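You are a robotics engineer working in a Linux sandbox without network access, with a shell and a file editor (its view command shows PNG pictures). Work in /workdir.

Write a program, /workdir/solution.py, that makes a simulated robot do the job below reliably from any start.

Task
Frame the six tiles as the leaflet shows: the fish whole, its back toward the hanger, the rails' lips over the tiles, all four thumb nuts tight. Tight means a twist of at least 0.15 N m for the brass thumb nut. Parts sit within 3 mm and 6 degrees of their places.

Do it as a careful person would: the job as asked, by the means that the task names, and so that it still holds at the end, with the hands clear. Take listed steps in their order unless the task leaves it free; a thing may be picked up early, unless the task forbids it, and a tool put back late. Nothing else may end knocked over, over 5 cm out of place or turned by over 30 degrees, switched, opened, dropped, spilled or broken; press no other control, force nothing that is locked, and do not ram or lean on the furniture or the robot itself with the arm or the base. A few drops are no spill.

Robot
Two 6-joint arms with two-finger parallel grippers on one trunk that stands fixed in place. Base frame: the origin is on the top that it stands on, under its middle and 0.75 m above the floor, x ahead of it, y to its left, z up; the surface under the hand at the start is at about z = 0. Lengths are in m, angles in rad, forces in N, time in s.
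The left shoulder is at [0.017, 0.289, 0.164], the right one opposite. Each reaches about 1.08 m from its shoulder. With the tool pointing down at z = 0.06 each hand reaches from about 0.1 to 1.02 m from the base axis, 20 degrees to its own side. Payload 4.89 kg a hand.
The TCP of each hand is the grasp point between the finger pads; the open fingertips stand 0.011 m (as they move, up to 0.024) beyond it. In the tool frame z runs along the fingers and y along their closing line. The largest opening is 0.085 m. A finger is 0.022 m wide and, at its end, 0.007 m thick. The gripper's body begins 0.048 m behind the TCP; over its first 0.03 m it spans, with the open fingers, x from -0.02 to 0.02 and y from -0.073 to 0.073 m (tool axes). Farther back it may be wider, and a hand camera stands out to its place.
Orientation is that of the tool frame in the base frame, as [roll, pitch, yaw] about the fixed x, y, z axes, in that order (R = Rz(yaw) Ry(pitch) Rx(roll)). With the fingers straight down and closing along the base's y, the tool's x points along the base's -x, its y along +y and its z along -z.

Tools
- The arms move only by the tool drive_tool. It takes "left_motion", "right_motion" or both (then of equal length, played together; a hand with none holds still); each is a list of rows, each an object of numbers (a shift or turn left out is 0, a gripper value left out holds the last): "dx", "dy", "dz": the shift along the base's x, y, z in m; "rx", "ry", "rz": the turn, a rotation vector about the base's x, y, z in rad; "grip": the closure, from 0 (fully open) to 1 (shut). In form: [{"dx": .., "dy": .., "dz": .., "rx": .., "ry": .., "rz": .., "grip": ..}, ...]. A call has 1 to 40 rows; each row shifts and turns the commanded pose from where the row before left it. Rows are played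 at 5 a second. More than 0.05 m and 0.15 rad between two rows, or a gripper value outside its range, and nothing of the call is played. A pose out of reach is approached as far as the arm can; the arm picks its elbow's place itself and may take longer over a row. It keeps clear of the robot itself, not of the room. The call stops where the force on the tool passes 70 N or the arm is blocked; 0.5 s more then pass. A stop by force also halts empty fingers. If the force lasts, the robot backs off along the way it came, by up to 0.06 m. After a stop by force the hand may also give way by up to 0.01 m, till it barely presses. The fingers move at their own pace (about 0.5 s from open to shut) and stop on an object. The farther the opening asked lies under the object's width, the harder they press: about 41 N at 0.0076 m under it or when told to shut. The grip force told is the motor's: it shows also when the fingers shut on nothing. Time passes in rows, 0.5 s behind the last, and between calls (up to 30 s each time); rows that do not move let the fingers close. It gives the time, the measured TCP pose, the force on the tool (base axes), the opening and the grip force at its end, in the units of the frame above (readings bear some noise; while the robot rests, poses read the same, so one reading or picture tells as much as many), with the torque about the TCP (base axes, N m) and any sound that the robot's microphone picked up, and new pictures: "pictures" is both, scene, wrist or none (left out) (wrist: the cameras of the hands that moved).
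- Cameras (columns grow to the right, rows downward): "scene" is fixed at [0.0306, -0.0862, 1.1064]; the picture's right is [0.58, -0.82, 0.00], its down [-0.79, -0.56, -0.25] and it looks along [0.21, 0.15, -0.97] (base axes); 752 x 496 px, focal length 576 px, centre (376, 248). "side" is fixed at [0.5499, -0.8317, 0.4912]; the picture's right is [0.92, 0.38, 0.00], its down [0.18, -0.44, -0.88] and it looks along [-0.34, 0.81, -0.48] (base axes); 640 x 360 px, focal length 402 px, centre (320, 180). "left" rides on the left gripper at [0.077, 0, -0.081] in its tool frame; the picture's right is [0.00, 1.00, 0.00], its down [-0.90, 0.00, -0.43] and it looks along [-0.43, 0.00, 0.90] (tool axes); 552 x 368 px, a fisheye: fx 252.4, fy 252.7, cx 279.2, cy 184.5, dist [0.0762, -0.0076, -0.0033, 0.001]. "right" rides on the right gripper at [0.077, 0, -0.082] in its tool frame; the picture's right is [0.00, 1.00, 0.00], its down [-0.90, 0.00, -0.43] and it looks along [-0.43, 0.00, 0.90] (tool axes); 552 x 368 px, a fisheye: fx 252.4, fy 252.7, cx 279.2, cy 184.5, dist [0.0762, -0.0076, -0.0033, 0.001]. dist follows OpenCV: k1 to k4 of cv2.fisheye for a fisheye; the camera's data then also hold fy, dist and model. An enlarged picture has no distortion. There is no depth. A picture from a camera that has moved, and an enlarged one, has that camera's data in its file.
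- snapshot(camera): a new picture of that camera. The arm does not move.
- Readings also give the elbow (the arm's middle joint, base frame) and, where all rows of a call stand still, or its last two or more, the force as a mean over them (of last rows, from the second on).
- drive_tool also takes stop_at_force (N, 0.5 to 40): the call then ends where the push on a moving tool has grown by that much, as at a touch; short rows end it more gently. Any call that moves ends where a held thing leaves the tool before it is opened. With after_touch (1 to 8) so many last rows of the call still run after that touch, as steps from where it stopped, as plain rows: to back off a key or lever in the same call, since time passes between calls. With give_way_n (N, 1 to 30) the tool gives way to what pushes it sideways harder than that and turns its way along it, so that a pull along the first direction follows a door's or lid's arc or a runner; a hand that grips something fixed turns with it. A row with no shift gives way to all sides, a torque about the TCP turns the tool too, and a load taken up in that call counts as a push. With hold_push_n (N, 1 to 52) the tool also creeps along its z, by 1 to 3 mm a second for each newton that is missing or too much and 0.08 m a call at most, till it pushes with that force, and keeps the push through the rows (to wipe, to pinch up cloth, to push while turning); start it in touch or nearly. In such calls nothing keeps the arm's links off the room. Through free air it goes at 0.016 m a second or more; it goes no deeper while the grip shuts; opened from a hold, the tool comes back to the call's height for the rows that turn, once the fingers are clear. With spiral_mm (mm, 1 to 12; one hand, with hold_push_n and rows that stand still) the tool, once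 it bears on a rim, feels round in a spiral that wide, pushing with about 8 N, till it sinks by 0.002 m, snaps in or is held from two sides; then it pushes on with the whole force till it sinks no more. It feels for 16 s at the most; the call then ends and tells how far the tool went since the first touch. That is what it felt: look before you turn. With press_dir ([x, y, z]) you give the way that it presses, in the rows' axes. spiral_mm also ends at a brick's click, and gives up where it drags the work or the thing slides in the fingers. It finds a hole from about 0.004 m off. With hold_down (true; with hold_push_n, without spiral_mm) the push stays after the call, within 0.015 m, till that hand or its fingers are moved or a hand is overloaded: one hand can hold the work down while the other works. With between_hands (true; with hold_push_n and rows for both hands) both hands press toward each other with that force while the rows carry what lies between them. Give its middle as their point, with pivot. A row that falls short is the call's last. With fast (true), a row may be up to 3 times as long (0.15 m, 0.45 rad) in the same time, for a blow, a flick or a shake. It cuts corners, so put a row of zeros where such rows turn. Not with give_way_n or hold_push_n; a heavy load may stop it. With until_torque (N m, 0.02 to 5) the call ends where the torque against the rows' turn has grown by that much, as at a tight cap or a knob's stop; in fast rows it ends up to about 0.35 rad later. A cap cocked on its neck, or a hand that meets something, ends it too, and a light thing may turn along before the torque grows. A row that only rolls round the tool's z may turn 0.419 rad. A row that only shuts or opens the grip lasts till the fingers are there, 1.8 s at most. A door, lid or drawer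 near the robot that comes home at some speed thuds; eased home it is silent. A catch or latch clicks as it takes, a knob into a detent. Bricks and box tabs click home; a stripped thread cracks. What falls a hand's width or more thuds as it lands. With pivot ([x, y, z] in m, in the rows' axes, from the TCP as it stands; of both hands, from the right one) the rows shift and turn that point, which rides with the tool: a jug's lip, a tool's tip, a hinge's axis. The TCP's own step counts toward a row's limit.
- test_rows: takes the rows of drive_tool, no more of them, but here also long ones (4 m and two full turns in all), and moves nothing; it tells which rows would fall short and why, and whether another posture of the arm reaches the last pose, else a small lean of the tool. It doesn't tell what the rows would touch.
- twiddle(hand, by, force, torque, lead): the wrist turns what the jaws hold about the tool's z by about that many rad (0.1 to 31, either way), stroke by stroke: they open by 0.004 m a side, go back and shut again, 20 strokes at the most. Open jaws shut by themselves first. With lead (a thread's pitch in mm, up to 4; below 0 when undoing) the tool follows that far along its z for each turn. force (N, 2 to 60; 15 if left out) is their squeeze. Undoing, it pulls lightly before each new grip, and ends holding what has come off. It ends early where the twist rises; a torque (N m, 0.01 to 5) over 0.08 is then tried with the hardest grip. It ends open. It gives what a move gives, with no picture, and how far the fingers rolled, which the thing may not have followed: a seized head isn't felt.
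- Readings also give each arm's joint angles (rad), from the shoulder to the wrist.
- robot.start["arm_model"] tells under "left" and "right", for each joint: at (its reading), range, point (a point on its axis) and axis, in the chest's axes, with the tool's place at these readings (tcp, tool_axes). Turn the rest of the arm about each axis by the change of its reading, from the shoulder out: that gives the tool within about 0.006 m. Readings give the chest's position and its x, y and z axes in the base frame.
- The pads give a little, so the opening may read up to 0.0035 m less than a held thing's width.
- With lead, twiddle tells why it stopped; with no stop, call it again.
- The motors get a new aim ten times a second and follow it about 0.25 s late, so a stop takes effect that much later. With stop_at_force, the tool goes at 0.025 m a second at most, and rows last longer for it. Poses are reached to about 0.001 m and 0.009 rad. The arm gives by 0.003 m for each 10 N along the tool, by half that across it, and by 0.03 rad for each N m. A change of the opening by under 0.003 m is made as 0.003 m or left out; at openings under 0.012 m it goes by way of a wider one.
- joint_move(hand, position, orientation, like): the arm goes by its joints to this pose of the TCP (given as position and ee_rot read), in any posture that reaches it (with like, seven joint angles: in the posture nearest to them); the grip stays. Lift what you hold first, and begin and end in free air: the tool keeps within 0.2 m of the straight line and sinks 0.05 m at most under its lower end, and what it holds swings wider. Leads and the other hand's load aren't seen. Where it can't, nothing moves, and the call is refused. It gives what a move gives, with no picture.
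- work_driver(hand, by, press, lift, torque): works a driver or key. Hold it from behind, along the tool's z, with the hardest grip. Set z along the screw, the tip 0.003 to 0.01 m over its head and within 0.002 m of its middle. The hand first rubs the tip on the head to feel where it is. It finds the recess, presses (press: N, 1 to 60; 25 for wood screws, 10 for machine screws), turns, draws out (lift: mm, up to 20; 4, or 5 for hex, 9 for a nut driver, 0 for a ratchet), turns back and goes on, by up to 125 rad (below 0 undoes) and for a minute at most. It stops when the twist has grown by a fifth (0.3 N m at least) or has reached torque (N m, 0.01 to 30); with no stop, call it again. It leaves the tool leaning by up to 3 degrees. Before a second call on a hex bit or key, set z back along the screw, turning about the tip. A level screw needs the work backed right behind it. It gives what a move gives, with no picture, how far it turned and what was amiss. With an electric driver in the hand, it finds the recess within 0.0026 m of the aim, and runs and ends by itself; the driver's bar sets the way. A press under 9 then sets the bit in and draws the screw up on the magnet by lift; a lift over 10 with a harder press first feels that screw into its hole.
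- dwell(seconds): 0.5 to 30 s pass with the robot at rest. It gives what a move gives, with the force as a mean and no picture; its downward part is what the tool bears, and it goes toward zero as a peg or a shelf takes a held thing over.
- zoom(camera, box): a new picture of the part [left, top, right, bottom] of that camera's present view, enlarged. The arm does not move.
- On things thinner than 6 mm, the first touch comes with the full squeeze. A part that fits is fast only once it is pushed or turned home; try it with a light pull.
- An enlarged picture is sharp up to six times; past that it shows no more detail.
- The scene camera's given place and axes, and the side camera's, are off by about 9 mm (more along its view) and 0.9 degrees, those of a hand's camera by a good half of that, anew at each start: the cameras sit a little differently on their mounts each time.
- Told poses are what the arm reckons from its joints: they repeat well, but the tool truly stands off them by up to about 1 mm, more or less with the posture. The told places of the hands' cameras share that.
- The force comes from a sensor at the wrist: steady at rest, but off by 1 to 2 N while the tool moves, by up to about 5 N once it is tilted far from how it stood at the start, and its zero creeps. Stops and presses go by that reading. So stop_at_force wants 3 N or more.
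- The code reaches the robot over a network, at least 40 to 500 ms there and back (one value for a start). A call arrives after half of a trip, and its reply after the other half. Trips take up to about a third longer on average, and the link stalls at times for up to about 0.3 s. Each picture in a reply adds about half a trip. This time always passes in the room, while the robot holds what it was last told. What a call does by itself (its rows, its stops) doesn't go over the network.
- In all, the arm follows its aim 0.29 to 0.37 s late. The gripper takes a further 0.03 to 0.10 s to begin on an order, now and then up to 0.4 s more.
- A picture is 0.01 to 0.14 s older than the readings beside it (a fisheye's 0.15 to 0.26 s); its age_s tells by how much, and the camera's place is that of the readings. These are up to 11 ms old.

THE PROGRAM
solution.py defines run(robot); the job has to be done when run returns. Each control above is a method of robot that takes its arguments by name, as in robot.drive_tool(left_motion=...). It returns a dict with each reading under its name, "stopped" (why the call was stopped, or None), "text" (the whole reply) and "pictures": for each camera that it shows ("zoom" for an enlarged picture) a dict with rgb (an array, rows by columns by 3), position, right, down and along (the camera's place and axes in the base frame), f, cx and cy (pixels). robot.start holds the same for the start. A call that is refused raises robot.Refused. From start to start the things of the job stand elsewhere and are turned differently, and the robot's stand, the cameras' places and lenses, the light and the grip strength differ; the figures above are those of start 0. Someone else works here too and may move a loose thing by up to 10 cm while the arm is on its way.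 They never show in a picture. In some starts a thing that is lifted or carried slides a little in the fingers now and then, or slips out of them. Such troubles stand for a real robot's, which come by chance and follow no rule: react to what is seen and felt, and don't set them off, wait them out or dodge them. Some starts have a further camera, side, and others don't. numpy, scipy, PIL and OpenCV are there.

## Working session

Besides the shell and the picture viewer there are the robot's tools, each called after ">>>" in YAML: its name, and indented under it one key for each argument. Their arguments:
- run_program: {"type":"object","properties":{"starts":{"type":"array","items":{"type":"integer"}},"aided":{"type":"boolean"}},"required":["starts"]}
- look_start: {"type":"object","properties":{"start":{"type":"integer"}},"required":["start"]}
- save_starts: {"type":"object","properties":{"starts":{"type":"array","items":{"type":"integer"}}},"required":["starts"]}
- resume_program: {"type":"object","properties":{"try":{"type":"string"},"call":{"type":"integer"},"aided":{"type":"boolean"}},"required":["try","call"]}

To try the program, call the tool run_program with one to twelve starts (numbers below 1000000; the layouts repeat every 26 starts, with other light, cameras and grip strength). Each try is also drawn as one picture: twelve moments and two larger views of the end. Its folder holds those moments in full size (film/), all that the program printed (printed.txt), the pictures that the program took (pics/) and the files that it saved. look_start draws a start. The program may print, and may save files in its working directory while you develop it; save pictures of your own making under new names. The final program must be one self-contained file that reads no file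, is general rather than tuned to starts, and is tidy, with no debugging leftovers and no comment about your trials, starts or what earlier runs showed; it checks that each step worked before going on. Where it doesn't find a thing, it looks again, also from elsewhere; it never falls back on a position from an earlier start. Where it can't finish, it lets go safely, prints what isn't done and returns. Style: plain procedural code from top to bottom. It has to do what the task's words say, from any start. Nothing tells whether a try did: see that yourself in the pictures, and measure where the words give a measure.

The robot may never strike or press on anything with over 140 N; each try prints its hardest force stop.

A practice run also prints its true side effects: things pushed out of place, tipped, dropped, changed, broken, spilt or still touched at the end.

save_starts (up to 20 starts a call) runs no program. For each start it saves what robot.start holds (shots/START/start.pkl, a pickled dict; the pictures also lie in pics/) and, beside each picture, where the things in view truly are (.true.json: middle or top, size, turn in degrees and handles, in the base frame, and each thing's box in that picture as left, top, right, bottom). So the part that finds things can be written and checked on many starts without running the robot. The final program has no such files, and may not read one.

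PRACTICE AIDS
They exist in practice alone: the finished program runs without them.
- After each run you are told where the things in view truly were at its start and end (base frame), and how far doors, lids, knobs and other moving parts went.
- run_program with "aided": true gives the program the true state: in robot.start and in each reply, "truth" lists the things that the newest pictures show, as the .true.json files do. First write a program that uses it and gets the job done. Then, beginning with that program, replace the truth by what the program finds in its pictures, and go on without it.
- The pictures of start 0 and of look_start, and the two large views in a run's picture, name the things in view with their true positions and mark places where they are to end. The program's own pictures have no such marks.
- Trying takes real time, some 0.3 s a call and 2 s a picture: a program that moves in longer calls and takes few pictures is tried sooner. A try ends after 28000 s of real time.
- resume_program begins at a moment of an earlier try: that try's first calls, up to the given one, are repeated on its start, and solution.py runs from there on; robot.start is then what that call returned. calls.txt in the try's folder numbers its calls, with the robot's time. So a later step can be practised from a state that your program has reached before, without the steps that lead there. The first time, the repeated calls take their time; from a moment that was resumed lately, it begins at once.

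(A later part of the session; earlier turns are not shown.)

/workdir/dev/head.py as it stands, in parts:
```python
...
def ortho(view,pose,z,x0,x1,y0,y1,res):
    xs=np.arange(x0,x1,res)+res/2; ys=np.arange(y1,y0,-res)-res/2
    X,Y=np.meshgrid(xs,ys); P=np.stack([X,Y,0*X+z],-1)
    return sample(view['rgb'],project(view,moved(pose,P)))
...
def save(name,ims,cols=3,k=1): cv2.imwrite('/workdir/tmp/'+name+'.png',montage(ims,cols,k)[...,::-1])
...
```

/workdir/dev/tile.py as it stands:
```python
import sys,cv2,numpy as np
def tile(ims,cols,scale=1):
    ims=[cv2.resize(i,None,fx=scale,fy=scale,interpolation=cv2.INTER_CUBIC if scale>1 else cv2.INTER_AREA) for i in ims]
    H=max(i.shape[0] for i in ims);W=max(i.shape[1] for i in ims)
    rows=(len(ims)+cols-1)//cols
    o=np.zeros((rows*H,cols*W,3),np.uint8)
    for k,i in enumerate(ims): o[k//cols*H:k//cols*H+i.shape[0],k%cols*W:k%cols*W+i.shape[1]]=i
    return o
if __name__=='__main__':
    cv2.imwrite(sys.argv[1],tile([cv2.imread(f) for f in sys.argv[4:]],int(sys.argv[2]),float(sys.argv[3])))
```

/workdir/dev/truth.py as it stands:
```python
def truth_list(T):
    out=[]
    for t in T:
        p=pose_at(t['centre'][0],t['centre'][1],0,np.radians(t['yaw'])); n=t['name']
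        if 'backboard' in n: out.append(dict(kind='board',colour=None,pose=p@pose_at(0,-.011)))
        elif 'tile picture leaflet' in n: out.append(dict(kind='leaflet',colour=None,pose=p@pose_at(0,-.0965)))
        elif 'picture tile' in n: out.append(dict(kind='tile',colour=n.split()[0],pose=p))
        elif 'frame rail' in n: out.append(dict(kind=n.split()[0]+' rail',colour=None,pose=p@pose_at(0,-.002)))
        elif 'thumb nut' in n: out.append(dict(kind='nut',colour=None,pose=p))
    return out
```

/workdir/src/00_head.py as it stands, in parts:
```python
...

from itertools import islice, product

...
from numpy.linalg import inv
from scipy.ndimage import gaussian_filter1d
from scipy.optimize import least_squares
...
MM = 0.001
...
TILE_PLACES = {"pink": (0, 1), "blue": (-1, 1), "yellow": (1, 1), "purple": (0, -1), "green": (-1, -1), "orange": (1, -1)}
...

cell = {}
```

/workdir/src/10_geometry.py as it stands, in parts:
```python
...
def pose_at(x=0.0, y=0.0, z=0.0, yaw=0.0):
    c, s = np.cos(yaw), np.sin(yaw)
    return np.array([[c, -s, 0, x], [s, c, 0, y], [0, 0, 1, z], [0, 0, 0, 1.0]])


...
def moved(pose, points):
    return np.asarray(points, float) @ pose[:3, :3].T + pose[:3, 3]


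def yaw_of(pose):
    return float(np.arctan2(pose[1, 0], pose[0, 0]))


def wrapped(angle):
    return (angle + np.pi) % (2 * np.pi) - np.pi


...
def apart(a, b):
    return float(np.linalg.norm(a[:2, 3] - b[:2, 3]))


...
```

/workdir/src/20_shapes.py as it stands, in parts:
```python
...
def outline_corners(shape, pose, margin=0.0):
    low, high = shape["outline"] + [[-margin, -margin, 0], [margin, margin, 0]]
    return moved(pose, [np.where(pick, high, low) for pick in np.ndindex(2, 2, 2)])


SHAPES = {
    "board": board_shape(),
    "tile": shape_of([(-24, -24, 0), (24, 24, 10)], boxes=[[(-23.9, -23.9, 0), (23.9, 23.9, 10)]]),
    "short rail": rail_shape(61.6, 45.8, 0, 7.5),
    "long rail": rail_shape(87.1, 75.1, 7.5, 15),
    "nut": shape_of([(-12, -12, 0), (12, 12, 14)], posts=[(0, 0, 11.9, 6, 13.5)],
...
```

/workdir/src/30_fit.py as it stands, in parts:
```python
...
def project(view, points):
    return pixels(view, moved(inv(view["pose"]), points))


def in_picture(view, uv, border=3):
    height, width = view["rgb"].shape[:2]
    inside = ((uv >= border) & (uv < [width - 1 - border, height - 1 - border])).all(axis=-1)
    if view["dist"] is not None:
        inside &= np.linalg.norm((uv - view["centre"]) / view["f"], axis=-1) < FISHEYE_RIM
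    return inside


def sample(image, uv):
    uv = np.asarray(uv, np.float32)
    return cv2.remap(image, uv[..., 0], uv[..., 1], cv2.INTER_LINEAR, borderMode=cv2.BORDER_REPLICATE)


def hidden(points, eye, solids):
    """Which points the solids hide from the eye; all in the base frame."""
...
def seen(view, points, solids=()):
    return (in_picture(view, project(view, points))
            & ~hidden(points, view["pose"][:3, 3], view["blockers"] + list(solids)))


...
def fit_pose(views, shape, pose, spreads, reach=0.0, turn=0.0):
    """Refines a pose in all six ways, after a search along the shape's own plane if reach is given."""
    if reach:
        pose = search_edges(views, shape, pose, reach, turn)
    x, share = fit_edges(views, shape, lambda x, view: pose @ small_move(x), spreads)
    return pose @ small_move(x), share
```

View /workdir/tmp/a.png

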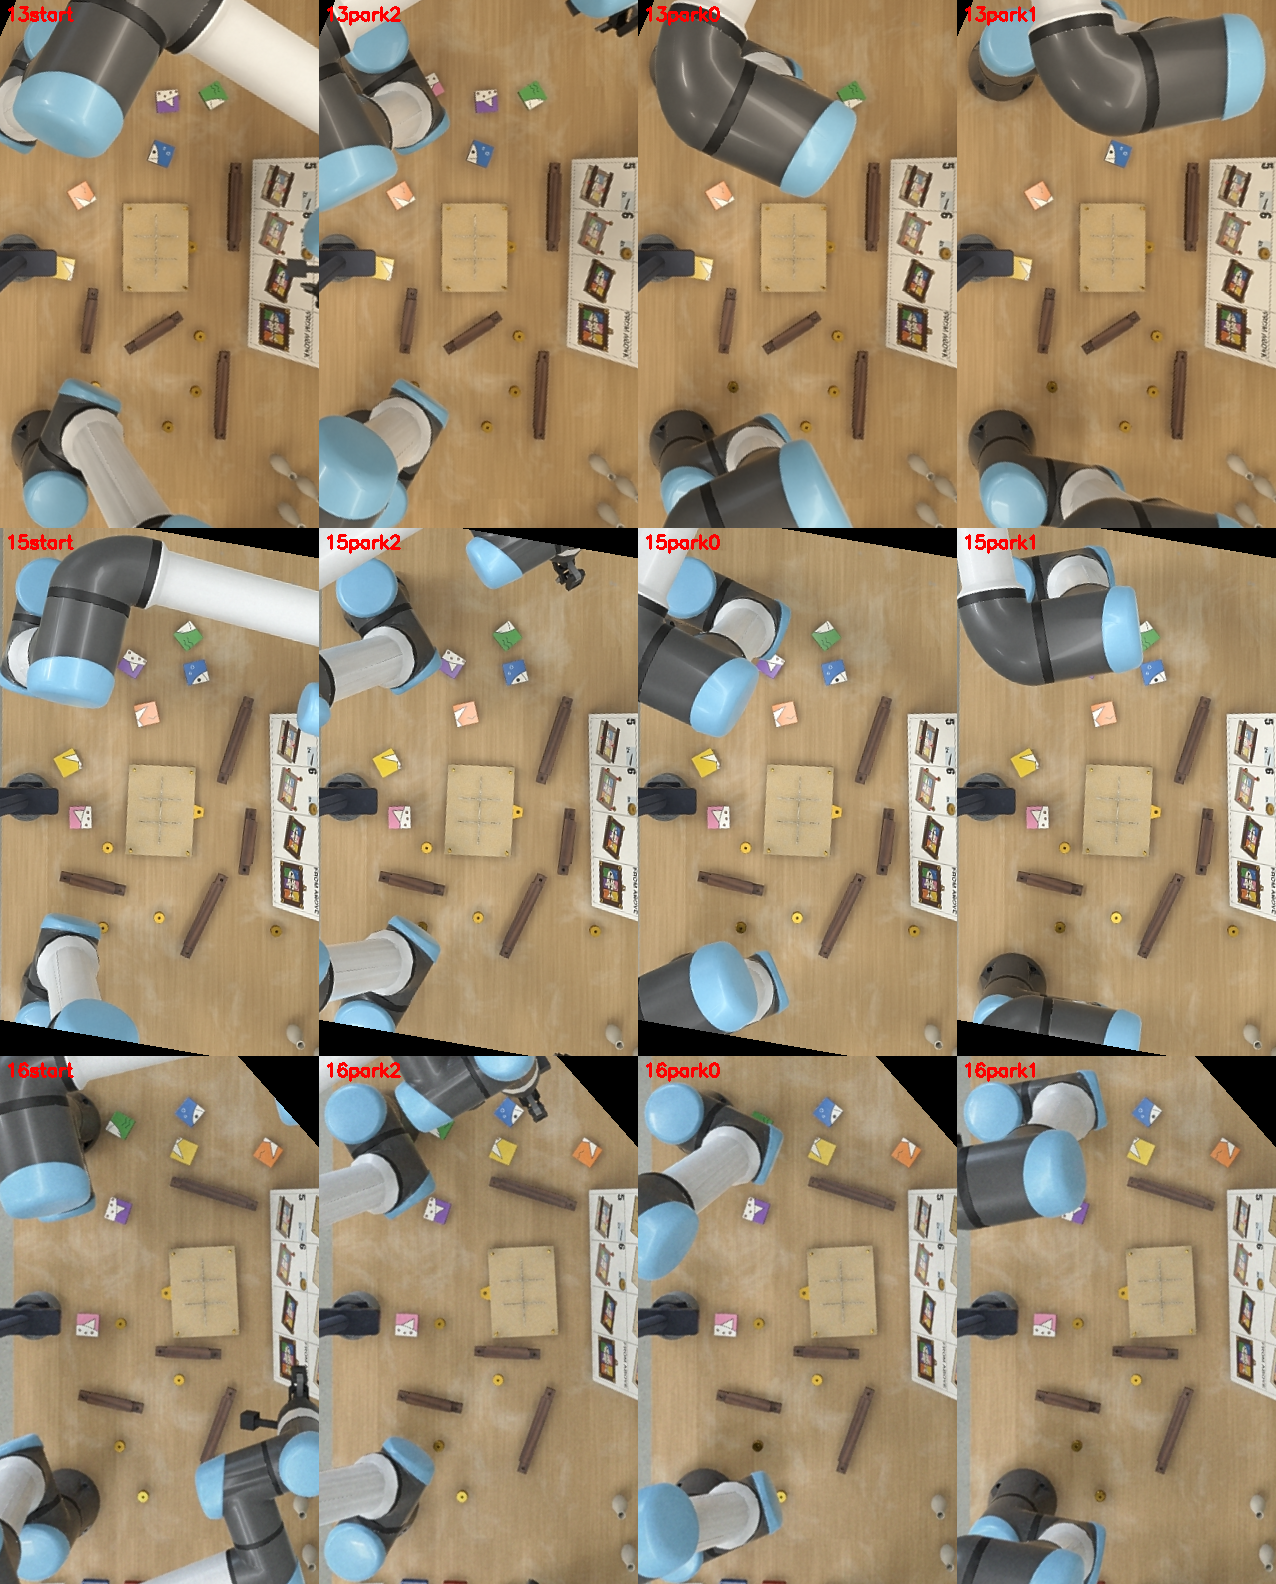

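```bash
cd /workdir && cat > dev/data.py <<'E'
exec(open('/workdir/dev/head.py').read())
FILES=[f for f in sorted(glob.glob('/workdir/runs/010_start*/D.pkl')+glob.glob('/workdir/runs/016_start*/D.pkl')) if '010_start4' not in f]
def load(f):
    D=pickle.load(open(f,'rb'))
    return D
def lit(v):
    v['log']=np.log(v['rgb'].astype(np.float32)+25); return v
def name(f): return f.split('/')[-2]
E
cat > tmp/v3.py <<'E'
exec(open('/workdir/dev/data.py').read())
rows={c:[] for c in ['blue','pink','yellow','green','purple','orange']}
for f in FILES:
    got={}
    for v in load(f):
        if v['tag']=='part' and v['target']['kind']=='tile':
            lit(v); t=v['target']
            p,s=fit_pose([v],SHAPES['tile'],t['pose'],[.003,.003,.002,.01,.01,.05],.007,.05)
            got[t['colour']]=(ortho(v,p,.01,-.03,.03,-.03,.03,.0005),s,ortho(v,p,.01,-.024,.024,-.024,.024,.0001))
    for c in rows: rows[c].append(got.get(c,(np.zeros((120,120,3),np.uint8),0,None)))
save('a',[r[0] for c in rows for r in rows[c]],len(FILES))
M=[np.median([r[2] for r in rows[c] if r[1]>.6],axis=0).astype(np.uint8) for c in rows]
for m in M:
    for k in range(0,481,40): m[min(k,479),::4]=0; m[::4,min(k,479)]=0
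save('b',M,3)
print({c:[round(r[1],2) for r in rows[c]] for c in rows})
E
python3 tmp/v3.py
```

```text
{'blue': [0.95, 0, 0.54, 0.45, 0.61, 0, 0.83, 0.99, 0.74, 0.45, 0.49, 0.74, 0.77, 0.57, 0.58], 'pink': [0.82, 0, 0.77, 0.89, 0.46, 0, 0.82, 0.98, 0.77, 0.46, 0.4, 0.83, 0.9, 0.75, 0.52], 'yellow': [0.65, 0, 0.55, 0.72, 0, 0, 0.95, 0.83, 0.77, 0.59, 0.65, 0.65, 0.72, 0.91, 0.48], 'green': [0.8, 0, 0.89, 0.64, 0.67, 0, 0.77, 0.9, 0.75, 0.5, 0, 0.53, 0.99, 0, 0.69], 'purple': [0.9, 0, 0.53, 0.51, 0, 0, 0.83, 0.99, 0.89, 0.69, 0.58, 0.8, 0.86, 0.53, 0.6], 'orange': [0.98, 0, 0.51, 0.92, 0, 0, 0.94, 0.98, 0.83, 0.55, 0.59, 0.72, 0.91, 0.94, 0.9]}
```

View /workdir/tmp/a.png

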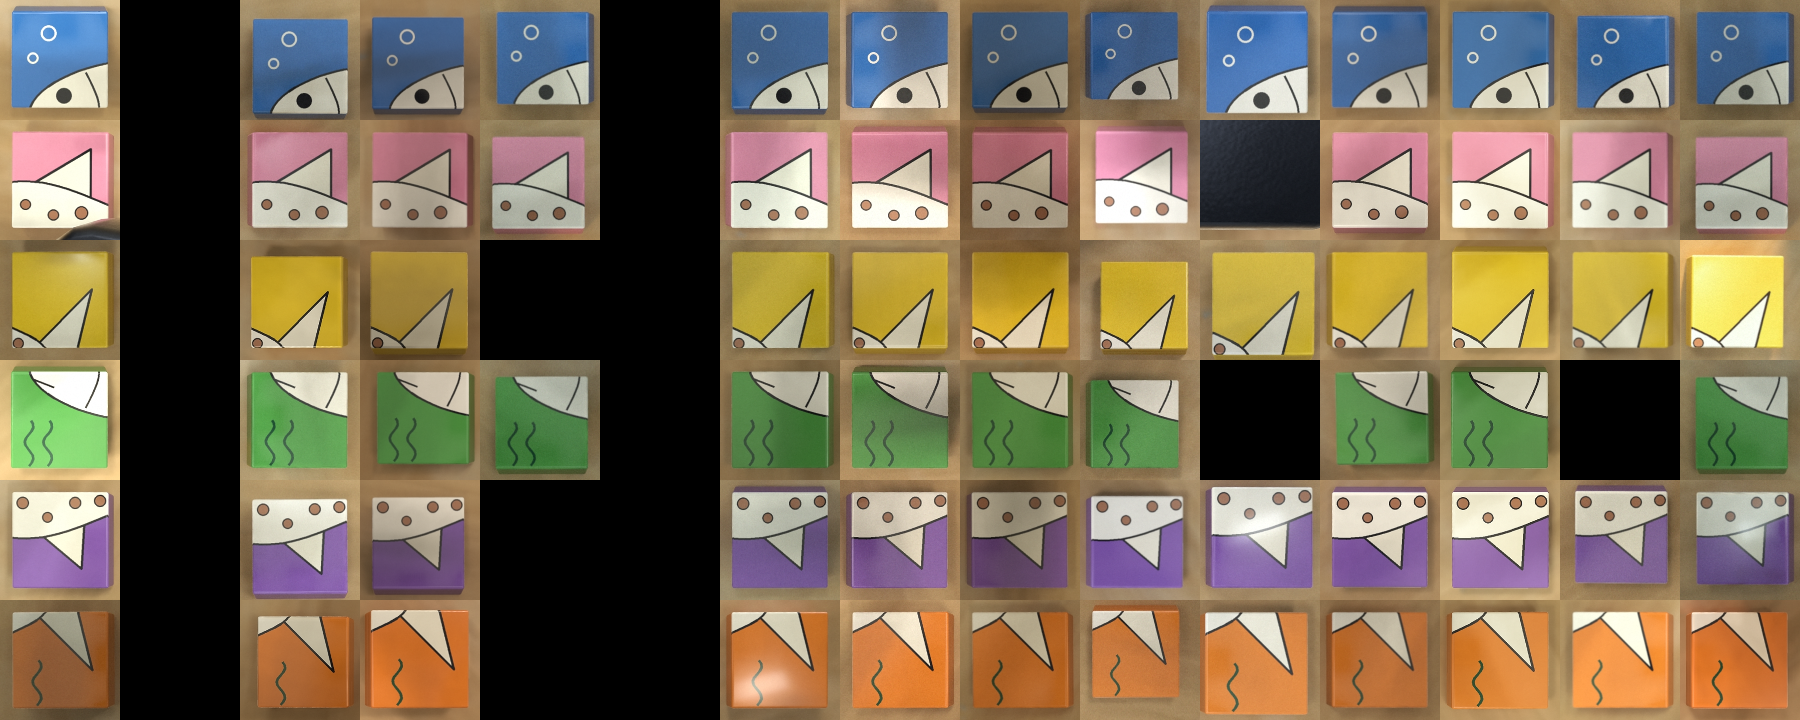

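View /workdir/tmp/b.png

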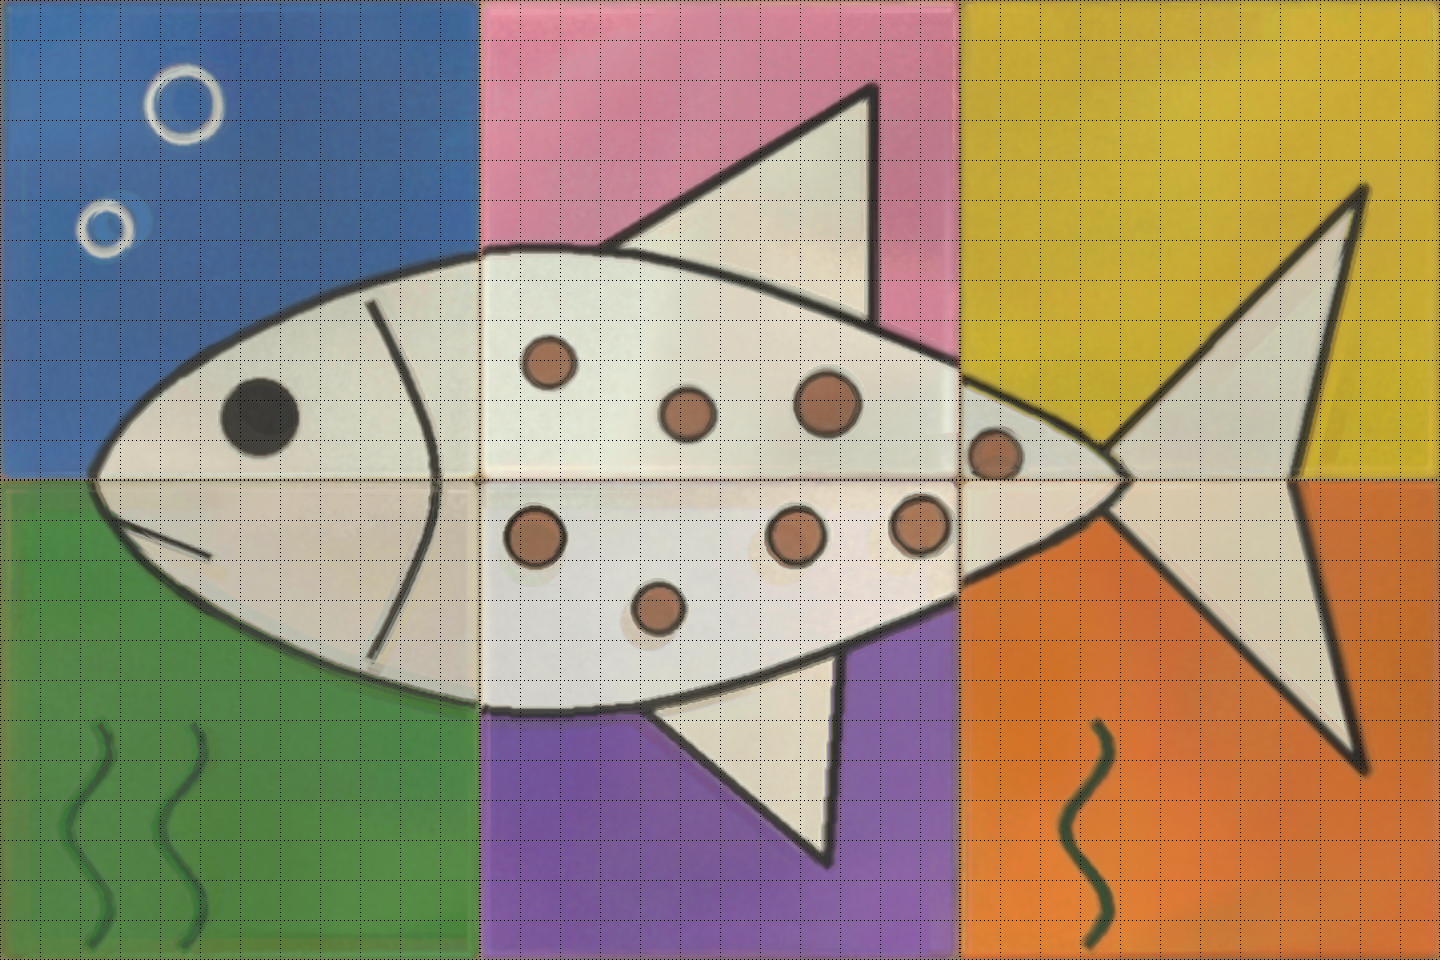

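```bash
cd /workdir && cat > tmp/v4.py <<'E'
exec(open('/workdir/dev/data.py').read())
R=[];N=[];W=[];NS=[]
for f in FILES:
    D=load(f); k=0
    for v in D:
        if v['tag']=='part' and 'rail' in v['target']['kind'] and k%2==0 or 0:
            t=v['target']; R.append(ortho(v,t['pose'],.015,-.115,.115,-.035,.035,.0006))
        if v['tag']=='part' and 'rail' in v['target']['kind']: k+=1
        if v['tag']=='part' and v['target']['kind']=='nut':
            t=v['target']; N.append(ortho(v,t['pose'],.014,-.03,.03,-.03,.03,.0006))
    for t in [v for v in D if v['tag']=='parked'][0]['truth']:
        if t['kind']=='nut':
            for v in D:
                if v['tag']=='zoom' and in_picture(v,project(v,t['pose'][:3,3]),30):
                    NS.append(ortho(v,t['pose'],.014,-.04,.04,-.04,.04,.0008)); break
save('a',R,4); save('b',N+NS,16)
E
python3 tmp/v4.py
```

```text
(no output)
```

View /workdir/tmp/a.png

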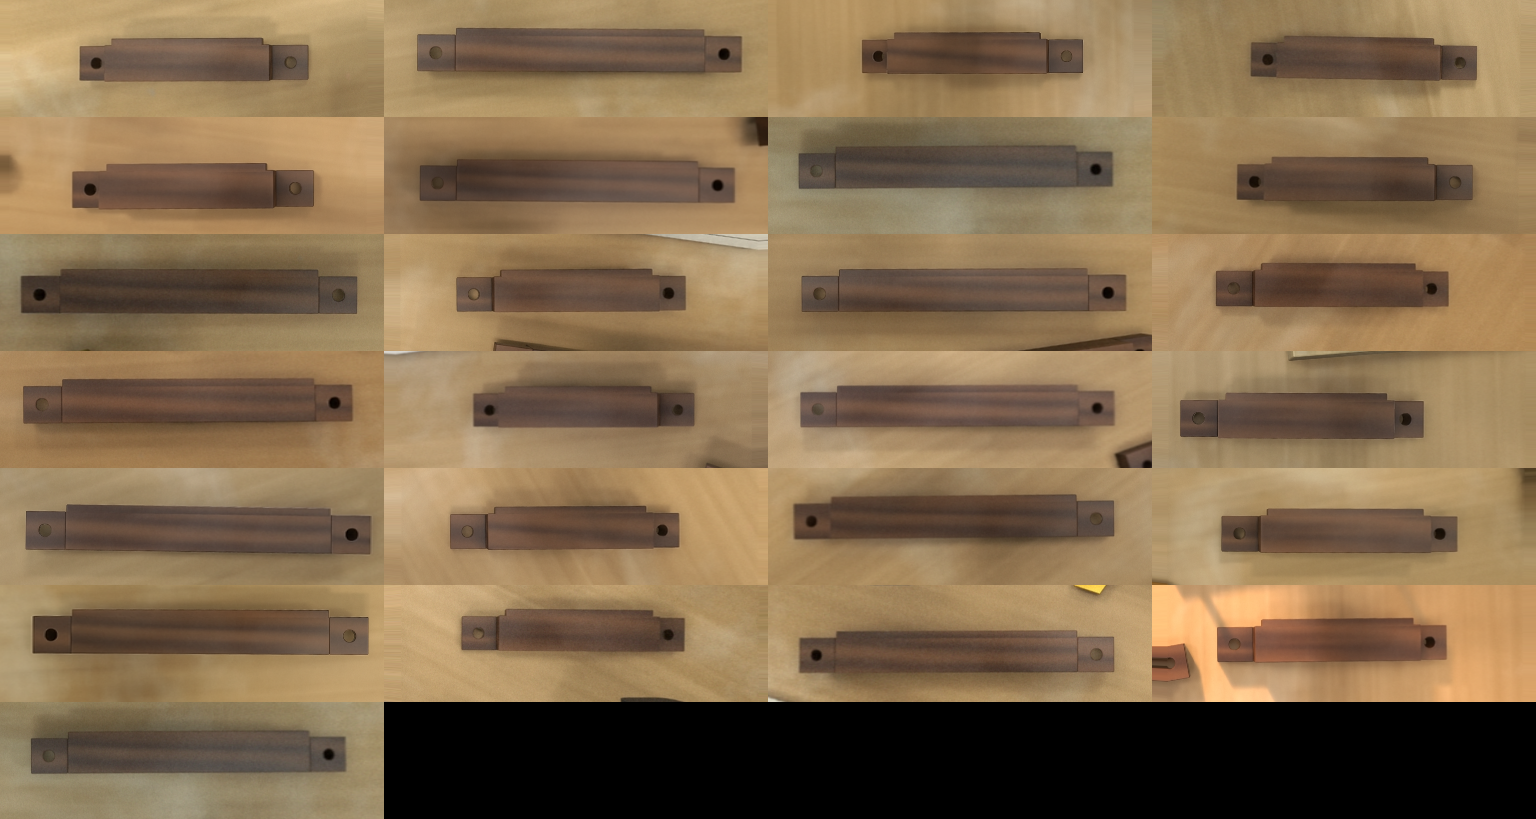

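View /workdir/tmp/b.png

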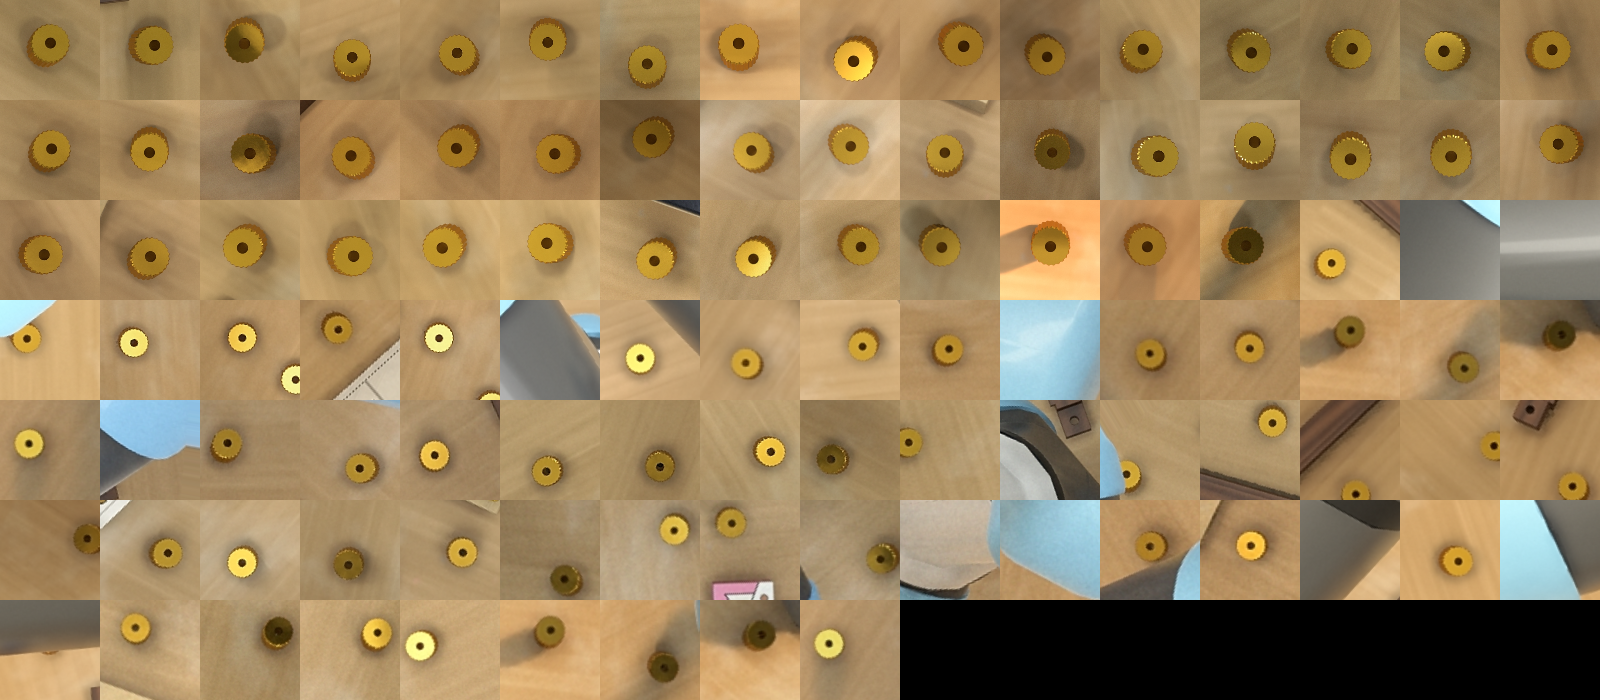

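```bash
cd /workdir && python3 - <<'E'
t=open('src/00_head.py').read()
t=t.replace('''
cell = {}''','''
# The leaflet's picture, in mm from its middle with the tiles pushed together, and its colours.
FISH_BACK = [(-62.7, 0), (-60, 5), (-56, 9.2), (-50, 13.5), (-43, 17), (-34, 20.2), (-24, 22.8), (-11, 23), (-2, 21.2),
             (15.2, 15.5), (32, 6.5), (41, 0)]
FISH_FINS = [[(-11.5, 23), (15.3, 39.2), (15.3, 10)], [(-7.3, -23), (10.7, -38.3), (12, -10)],
             [(35.5, 0), (64.5, 29.2), (57.3, 0), (64.5, -29.2)]]
FISH_SPOTS = [(-17.1, 11.8), (-3.2, 6.5), (10.8, 7.5), (27.5, 2.6), (-18.5, -5.7), (-6.1, -12.9), (7.6, -5.7), (20, -4.5)]
FISH_EYE = (-46, 6.3)
PAINTS = {"blue": (62, 108, 165), "pink": (212, 130, 152), "yellow": (205, 175, 52), "green": (78, 135, 66),
          "purple": (128, 90, 165), "orange": (212, 115, 46), "white": (220, 216, 198), "line": (55, 54, 50),
          "spot": (165, 110, 82)}
BENCH = np.array([(-0.07, -0.58), (0.62, 0.58)])
GRAIN = 2 * MM

cell = {}''')
open('src/00_head.py','w').write(t)
E
cat > src/35_find.py <<'E'

# ---------------------------------------------------------------- finding things in a picture

def lattice(low, high, step):
    """The middles of the cells that cover a rectangle, as rows along x."""
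    xs, ys = (np.arange(a + step / 2, b, step) for a, b in zip(low, high))
    return np.stack(np.meshgrid(xs, ys), axis=-1)


def colours_at(view, pose, flat, z):
    """The log colours at these points of a pose's plane, and which of the points the view shows."""
    points = moved(pose, np.concatenate([flat, np.full((*flat.shape[:-1], 1), z)], axis=-1))
    shown = seen(view, points.reshape(-1, 3)).reshape(flat.shape[:-1])
    return sample(view["log"], project(view, points)), shown


def from_above(view, area, z):
    """What the view shows of an area, redrawn from straight above: the cells' places, their colours, which are shown."""
    coarse = lattice(*area, 0.01)
    coarse = coarse[colours_at(view, np.eye(4), coarse, z)[1]]
    if len(coarse) < 4:
        return None
    flat = lattice(coarse.min(axis=0) - 0.01, coarse.max(axis=0) + 0.01, GRAIN)
    points = np.dstack([flat, np.full(flat.shape[:2], z)])
    quarters = [(x * GRAIN / 4, y * GRAIN / 4, 0) for x, y in product((-1, 1), repeat=2)]
    colours = np.mean([sample(view["log"], project(view, points + quarter)) for quarter in quarters], axis=0)
    return flat, colours, colours_at(view, np.eye(4), flat, z)[1]


def best_matches(flat, field, stencil, turns, count, spacing):
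    """The poses at which stencil(turn) matches the field best, at least spacing apart, with their scores."""
    scores = []
    for turn in turns:
        pattern = stencil(turn)
        pad = len(pattern) // 2
        padded = cv2.copyMakeBorder(field, pad, pad, pad, pad, cv2.BORDER_CONSTANT, value=0)
        scores.append(cv2.matchTemplate(padded, pattern, cv2.TM_CCORR))
    best, turn = np.max(scores, axis=0), np.asarray(turns)[np.argmax(scores, axis=0)]
    matches = []
    for _ in range(count):
        peak = np.unravel_index(best.argmax(), best.shape)
        matches.append((float(best[peak]), pose_at(*flat[peak], 0, turn[peak])))
        best[np.linalg.norm(flat - flat[peak], axis=-1) < spacing] = -1
    return matches


def edge_field(colours, shown):
    """Each cell's edge direction, as the doubled angle, with a length that nears 1 where the edge is clear."""
    smooth = cv2.GaussianBlur(colours, (0, 0), 0.7)
    slope = np.gradient(smooth, axis=1) + 1j * np.gradient(smooth, axis=0)
    field = (slope ** 2).sum(axis=2)
    field *= cv2.erode(shown.astype(np.uint8), np.ones((3, 3))) / (np.abs(field) + 0.03 ** 2)
    return np.dstack([field.real, field.imag]).astype(np.float32)


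def outline_matches(flat, field, kind):
    """The likeliest poses of a kind's outline in an edge field."""
    low, high = SHAPES[kind]["outline"][:, :2] @ [1, 1j]
    if kind == "nut":
        normals = np.exp(2j * np.pi * np.arange(48) / 48)
        points, turns = high.real * normals, [0.0]
    else:
        half = (high - low) / 2
        corners = [half, -half.conjugate(), -half, half.conjugate()]
        sides = [np.linspace(corners[i - 1], corners[i], int(abs(corners[i] - corners[i - 1]) / MM)) for i in range(4)]
        points = np.concatenate(sides)
        normals = np.concatenate([np.full(len(side), 1j ** i) for i, side in enumerate(sides)])
        turns = np.arange(0, np.pi / (2 if kind == "tile" else 1), 2 * GRAIN / abs(half))
    size = int(np.abs(points).max() / GRAIN) + 1

    def stencil(turn):
        cells = np.rint(points * np.exp(1j * turn) / GRAIN) + size * (1 + 1j)
        pattern = np.zeros((2 * size + 1, 2 * size + 1), complex)
        np.add.at(pattern, (cells.imag.astype(int), cells.real.astype(int)), (normals * np.exp(1j * turn)) ** 2)
        return np.dstack([pattern.real, pattern.imag]).astype(np.float32) / len(points)

    return best_matches(flat, field, stencil, turns, 12, 0.015)
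E
cat > tmp/d1.py <<'E'
exec(open('/workdir/dev/data.py').read())
from collections import defaultdict
def scene_fix(D):
    pass
R=defaultdict(list); t0=time.time()
for f in FILES:
    D=load(f); T=[v for v in D if v['tag']=='parked'][0]['truth']
    for v in D:
        if v['tag'] not in sys.argv[1:]: continue
        lit(v); A=from_above(v,BENCH,.012)
        if A is None: continue
        F=edge_field(A[1],A[2])
        for kind in SHAPES:
            M=outline_matches(A[0],F,kind)
            for t in v['truth']:
                if t['kind']!=kind or not seen(v,outline_corners(SHAPES[kind],t['pose'],.025)).all(): continue
                tol=.05 if v['camera']=='scene' else .015
                hit=[(i,s) for i,(s,p) in enumerate(M) if apart(p,t['pose'])<tol]
                R[kind].append((hit[0] if hit else (99,0))+(name(f),))
for k,r in R.items():
    print(k,len(r),'ranks',np.bincount([min(x[0],12) for x in r]),'scores',np.round(np.percentile([x[1] for x in r if x[1]],[0,5,25,50,100]),2),[x[2][4:] for x in r if x[0]==99])
print(time.time()-t0)
E
python3 tmp/d1.py zoom
```

```text
short rail 64 ranks [30 12  4  2  2  1  0  2  0  1  0  0 10] scores [0.46 0.67 0.74 0.78 0.87] ['start0', 'start0', 'start2', 'start2', 'start3', 'start3', 'start6', 'start6', 'start6', 'start7']
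nut 140 ranks [50 35 21  9  0  0  0  0  0  1  0  1 23] scores [0.52 0.9  0.92 0.94 0.97] ['start0', 'start0', 'start0', 'start0', 'start0', 'start0', 'start2', 'start2', 'start3', 'start3', 'start3', 'start6', 'start8', 'start8', 'start8', 'start18', 'start18', 'start18', 'start18', 'start18', 'start20', 'start20', 'start20']
board 19 ranks [17  0  2] scores [0.46 0.46 0.85 0.89 0.93] []
tile 211 ranks [54 48 35 22 17  9  2  1  1  1  0  1 20] scores [0.37 0.46 0.79 0.84 0.91] ['start0', 'start0', 'start1', 'start1', 'start1', 'start1', 'start6', 'start7', 'start8', 'start8', 'start8', 'start8', 'start13', 'start13', 'start13', 'start13', 'start16', 'start16', 'start4', 'start4']
long rail 52 ranks [41 10  1] scores [0.73 0.76 0.79 0.81 0.86] []
247.16284656524658
```

```bash
cd /workdir && python3 - <<'E'
t=open('src/35_find.py').read()
a=t.index('def best_matches'); 
t=t[:a]+'''def best_matches(flat, field, stencils, count, spacing):
    """The scores and poses at which the stencils, one for each turn, match the field best; none closer than spacing."""
    size = max(len(stencil) for stencil in stencils.values()) // 2
    room = [fft.next_fast_len(max(n + size, 2 * size + 1)) for n in field.shape]
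    spectrum = fft.fft2(field.astype(np.complex64), room)
    scores = [np.roll(fft.ifft2(spectrum * fft.fft2(stencil.astype(np.complex64), room).conj()).real, size, axis=(0, 1))
              [:len(flat), :flat.shape[1]] for stencil in stencils.values()]
    best, turns = np.max(scores, axis=0), np.array(list(stencils))[np.argmax(scores, axis=0)]
    matches = []
    for _ in range(count):
        peak = np.unravel_index(best.argmax(), best.shape)
        matches.append((float(best[peak]), pose_at(*flat[peak], 0, turns[peak])))
        best[np.linalg.norm(flat - flat[peak], axis=-1) < spacing] = -1
    return matches


def edge_field(colours, shown):
    """Each cell's edge direction as a complex number of twice its angle, near 1 in size where the edge is clear."""
    smooth = cv2.GaussianBlur(colours, (0, 0), 0.7)
    field = ((np.gradient(smooth, axis=1) + 1j * np.gradient(smooth, axis=0)) ** 2).sum(axis=2)
    return field * cv2.erode(shown.astype(np.uint8), np.ones((3, 3))) / (np.abs(field) + 0.03 ** 2)


@cache
def outline_stencils(kind):
    """The edge field that a kind's outline makes, for each of its turns."""
    low, high = SHAPES[kind]["outline"][:, :2] @ [1, 1j]
    half = (high - low) / 2
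    if kind == "nut":
        normals = np.exp(2j * np.pi * np.arange(48) / 48)
        points, turns = half.real * normals, [0.0]
    else:
        corners = [half, -half.conjugate(), -half, half.conjugate()]
        sides = [np.linspace(corners[i - 1], corners[i], int(abs(corners[i] - corners[i - 1]) / MM)) for i in range(4)]
        points = np.concatenate(sides)
        normals = np.concatenate([np.full(len(side), 1j ** i) for i, side in enumerate(sides)])
        turns = np.arange(0, np.pi / (2 if kind == "tile" else 1), 1.5 * GRAIN / abs(half))
    size = int(abs(half) / GRAIN) + 1
    stencils = {turn: np.zeros((2 * size + 1, 2 * size + 1), complex) for turn in turns}
    for turn, stencil in stencils.items():
        cells = np.rint(points * np.exp(1j * turn) / GRAIN) + size * (1 + 1j)
        np.add.at(stencil, (cells.imag.astype(int), cells.real.astype(int)), (normals * np.exp(1j * turn)) ** 2 / len(points))
    return stencils


@cache
def tile_faces():
    """Each tile's face in log colours, at one cell a millimetre, cut from the leaflet's picture."""
    def dots(points):
        return np.rint((np.array(points) + [72, 48]) * 8).astype(np.int32)

    picture = np.zeros((96 * 8, 144 * 8, 3), np.uint8)
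    corners = {colour: (column * 48 + 48, row * 24 + 24) for colour, (column, row) in TILE_PLACES.items()}
    for colour, (x, y) in corners.items():
        picture[8 * y:8 * (y + 48), 8 * x:8 * (x + 48)] = PAINTS[colour]
    for outline in FISH_FINS + [FISH_BACK + [(x, -y) for x, y in FISH_BACK[::-1]]]:
        cv2.fillPoly(picture, [dots(outline)], PAINTS["white"])
        cv2.polylines(picture, [dots(outline)], True, PAINTS["line"], 7)
    for middle, radius, paint in [(spot, 24, "spot") for spot in FISH_SPOTS] + [(FISH_EYE, 31, "line")]:
        cv2.circle(picture, dots(middle).tolist(), radius, PAINTS[paint], -1)
    picture = np.log(cv2.resize(picture, (144, 96), interpolation=cv2.INTER_AREA).astype(np.float32) + 25)
    return {colour: cv2.GaussianBlur(picture[y + 2:y + 46, x + 2:x + 46], (0, 0), 1.5) for colour, (x, y) in corners.items()}


def correlation(a, b):
    a, b = a - a.mean(axis=0), b - b.mean(axis=0)
    return float((a * b).sum() / np.sqrt((a * a).sum() * (b * b).sum() + 1e-9))


def read_tile(view, pose):
    """Which tile lies at this square and which way up: (how well it matches, its colour, its pose)."""
    face, shown = colours_at(view, pose, lattice([-22 * MM] * 2, [22 * MM] * 2, MM), 10 * MM)
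    if shown.mean() < 0.6:
        return 0.0, None, pose
    face = cv2.GaussianBlur(face, (0, 0), 1.5)
    match, colour, turn = max((correlation(face[shown], np.rot90(known, -turn)[shown]), colour, turn)
                              for colour, known in tile_faces().items() for turn in range(4))
    return match, colour, pose @ pose_at(yaw=turn * np.pi / 2)


def against_bench(view, kind, pose):
    """The log colours in and round a part's place, and which of them the part would cover."""
    low, high = SHAPES[kind]["outline"][:, :2]
    flat = lattice(low - 0.012, high + 0.012, MM)
    colours, shown = colours_at(view, pose, flat, 7 * MM)
    under = moved(pose, np.c_[flat[shown], np.full(shown.sum(), 7 * MM)])
    eye = view["pose"][:3, 3]
    under += (under - eye) * 7 * MM / (eye[2] - under[:, 2:])
    return colours[shown], hidden(under, eye, [(pose, SHAPES[kind])])
'''
open('src/35_find.py','w').write(t)
t=open('src/00_head.py').read()
t=t.replace('from itertools','from functools import cache\nfrom itertools').replace('from scipy.ndimage','from scipy import fft\nfrom scipy.ndimage')
open('src/00_head.py','w').write(t)
E
cat > tmp/d1.py <<'E'
exec(open('/workdir/dev/data.py').read())
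OUT=[]; t0=time.time()
for f in FILES:
    D=load(f)
    for i,v in enumerate(D):
        if v['tag'] not in sys.argv[2:]: continue
        if v['tag']=='cal' and i%3: continue
        lit(v); A=from_above(v,BENCH,.012)
        if A is None: continue
        F=edge_field(A[1],A[2])
        OUT.append((f,i,{kind:best_matches(A[0],F,outline_stencils(kind),12,.015) for kind in SHAPES}))
        del v['log']
pickle.dump(OUT,open('tmp/'+sys.argv[1],'wb'))
print(len(OUT),time.time()-t0)
E
python3 --version; (python3 tmp/d1.py M1.pkl zoom park2 park1 cal &  python3 tmp/d1.py M2.pkl wide part; wait)
```

```text
Python 3.13.15
281 109.09797286987305
191 168.75135922431946
```

```bash
cd /workdir && cat > tmp/d2.py <<'E'
exec(open('/workdir/dev/data.py').read())
from collections import defaultdict
M=pickle.load(open('tmp/M1.pkl','rb'))+pickle.load(open('tmp/M2.pkl','rb'))
ROWS=[]
for f in FILES:
    D=load(f); mine=[m for m in M if m[0]==f]
    T0=[v for v in D if v['tag']=='parked'][0]['truth']; B=[t for t in T0 if t['kind']=='board'][0]['pose']
    s,p=max([m[2]['board'][0] for m in mine if D[m[1]]['tag']=='zoom'],key=lambda x:x[0])
    if abs(wrapped(yaw_of(p)-yaw_of(B)))>1.6: p=p@pose_at(yaw=np.pi)
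    fix=B@inv(p)
    ALL=[t for v in D for t in v['truth']]
    for _,i,C in mine:
        v=lit(D[i]); G=fix if v['camera']=='scene' else np.eye(4)
        for kind in C:
            for rank,(s,p) in enumerate(C[kind]):
                if s<.3: continue
                q=G@p; eye=v['pose'][:3,3]; slant=np.degrees(np.arctan2(np.hypot(*(p[:2,3]-eye[:2])),eye[2]))
                tr=[t for t in ALL if t['kind']==kind and apart(t['pose'],q)<.016]
                r=dict(f=name(f),i=i,tag=v['tag'],kind=kind,s=s,p=p,slant=slant,true=bool(tr),rank=rank,near=any(t['kind']==kind and apart(t['pose'],q)<.035 for t in ALL))
                if tr: tr=min(tr,key=lambda t:apart(t['pose'],q)); r['err']=apart(tr['pose'],q)
                if kind=='tile':
                    m,c,pp=read_tile(v,p); r['m']=m
                    if tr: r['ok']=c==tr['colour'] and abs(wrapped(yaw_of(G@pp)-yaw_of(tr['pose'])))<.3
                elif kind!='board':
                    c,ins=against_bench(v,kind,p@pose_at(0,-.002*('rail' in kind)))
                    if ins.sum()<50 or (~ins).sum()<50: continue
                    r['in']=np.median(c[ins],0); r['out']=np.median(c[~ins],0); r['m']=correlation(-c.mean(1),ins*1.); r['y']=correlation(c[:,1]-c[:,2],ins*1.)
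                    if kind=='nut':
                        a=np.exp(2j*np.pi*np.arange(16)/16); F=np.array([a*.001,a*.007]); cc,_=colours_at(v,p,np.stack([F.real,F.imag],-1),.014); r['hole']=cc[1].mean()-cc[0].mean()
                ROWS.append(r)
        del v['log']
pickle.dump(ROWS,open('tmp/ROWS.pkl','wb'))
E
python3 tmp/d2.py; cat > tmp/d3.py <<'E'
import pickle,numpy as np,cv2
R=pickle.load(open('tmp/ROWS.pkl','rb'))
def plot(rows,fx,fy,xr,yr,title):
    im=np.full((400,500,3),255,np.uint8)
    for r in sorted(rows,key=lambda r:r['true']):
        if r['near'] and not r['true']: continue
        x=int((fx(r)-xr[0])/(xr[1]-xr[0])*500); y=int(400-(fy(r)-yr[0])/(yr[1]-yr[0])*400)
        cv2.circle(im,(x,y),2,((0,160,0) if r.get('ok',True) else (255,0,0)) if r['true'] else (0,0,255),-1)
    for k in range(1,10): im[k*40,::5]=0; im[::5,k*50]=0
    cv2.putText(im,f'{title} x{xr} y{yr}',(5,15),0,.5,(0,0,0),1); return im
K=lambda k:[r for r in R if k in r['kind'] and r['slant']<50]
I=[plot(K('tile'),lambda r:r['s'],lambda r:r['m'],(0,1),(0,1),'tile s m'),
plot(K('rail'),lambda r:r['s'],lambda r:r['m'],(0,1),(0,1),'rail s m'),
plot([r for r in K('rail') if r['m']>.5],lambda r:r['in'][0]-r['in'][2]-(r['out'][0]-r['out'][2]),lambda r:r['in'][0]-r['in'][1]-(r['out'][0]-r['out'][1]),(-.5,.5),(-.5,.5),'rail rb rg'),
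plot(K('nut'),lambda r:r['s'],lambda r:r['y'],(0,1),(0,1),'nut s y'),
plot([r for r in K('nut') if r['y']>.3],lambda r:r['hole'],lambda r:r['in'][1]-r['in'][2]-(r['out'][1]-r['out'][2]),(-.5,1.5),(-.2,.8),'nut hole gb'),
plot(K('board'),lambda r:r['s'],lambda r:r['rank'],(0,1),(-1,9),'board s rank')]
cv2.imwrite('tmp/a.png',np.vstack([np.hstack(I[:3]),np.hstack(I[3:])]))
E
python3 tmp/d3.py
```

```text
(no output)
```

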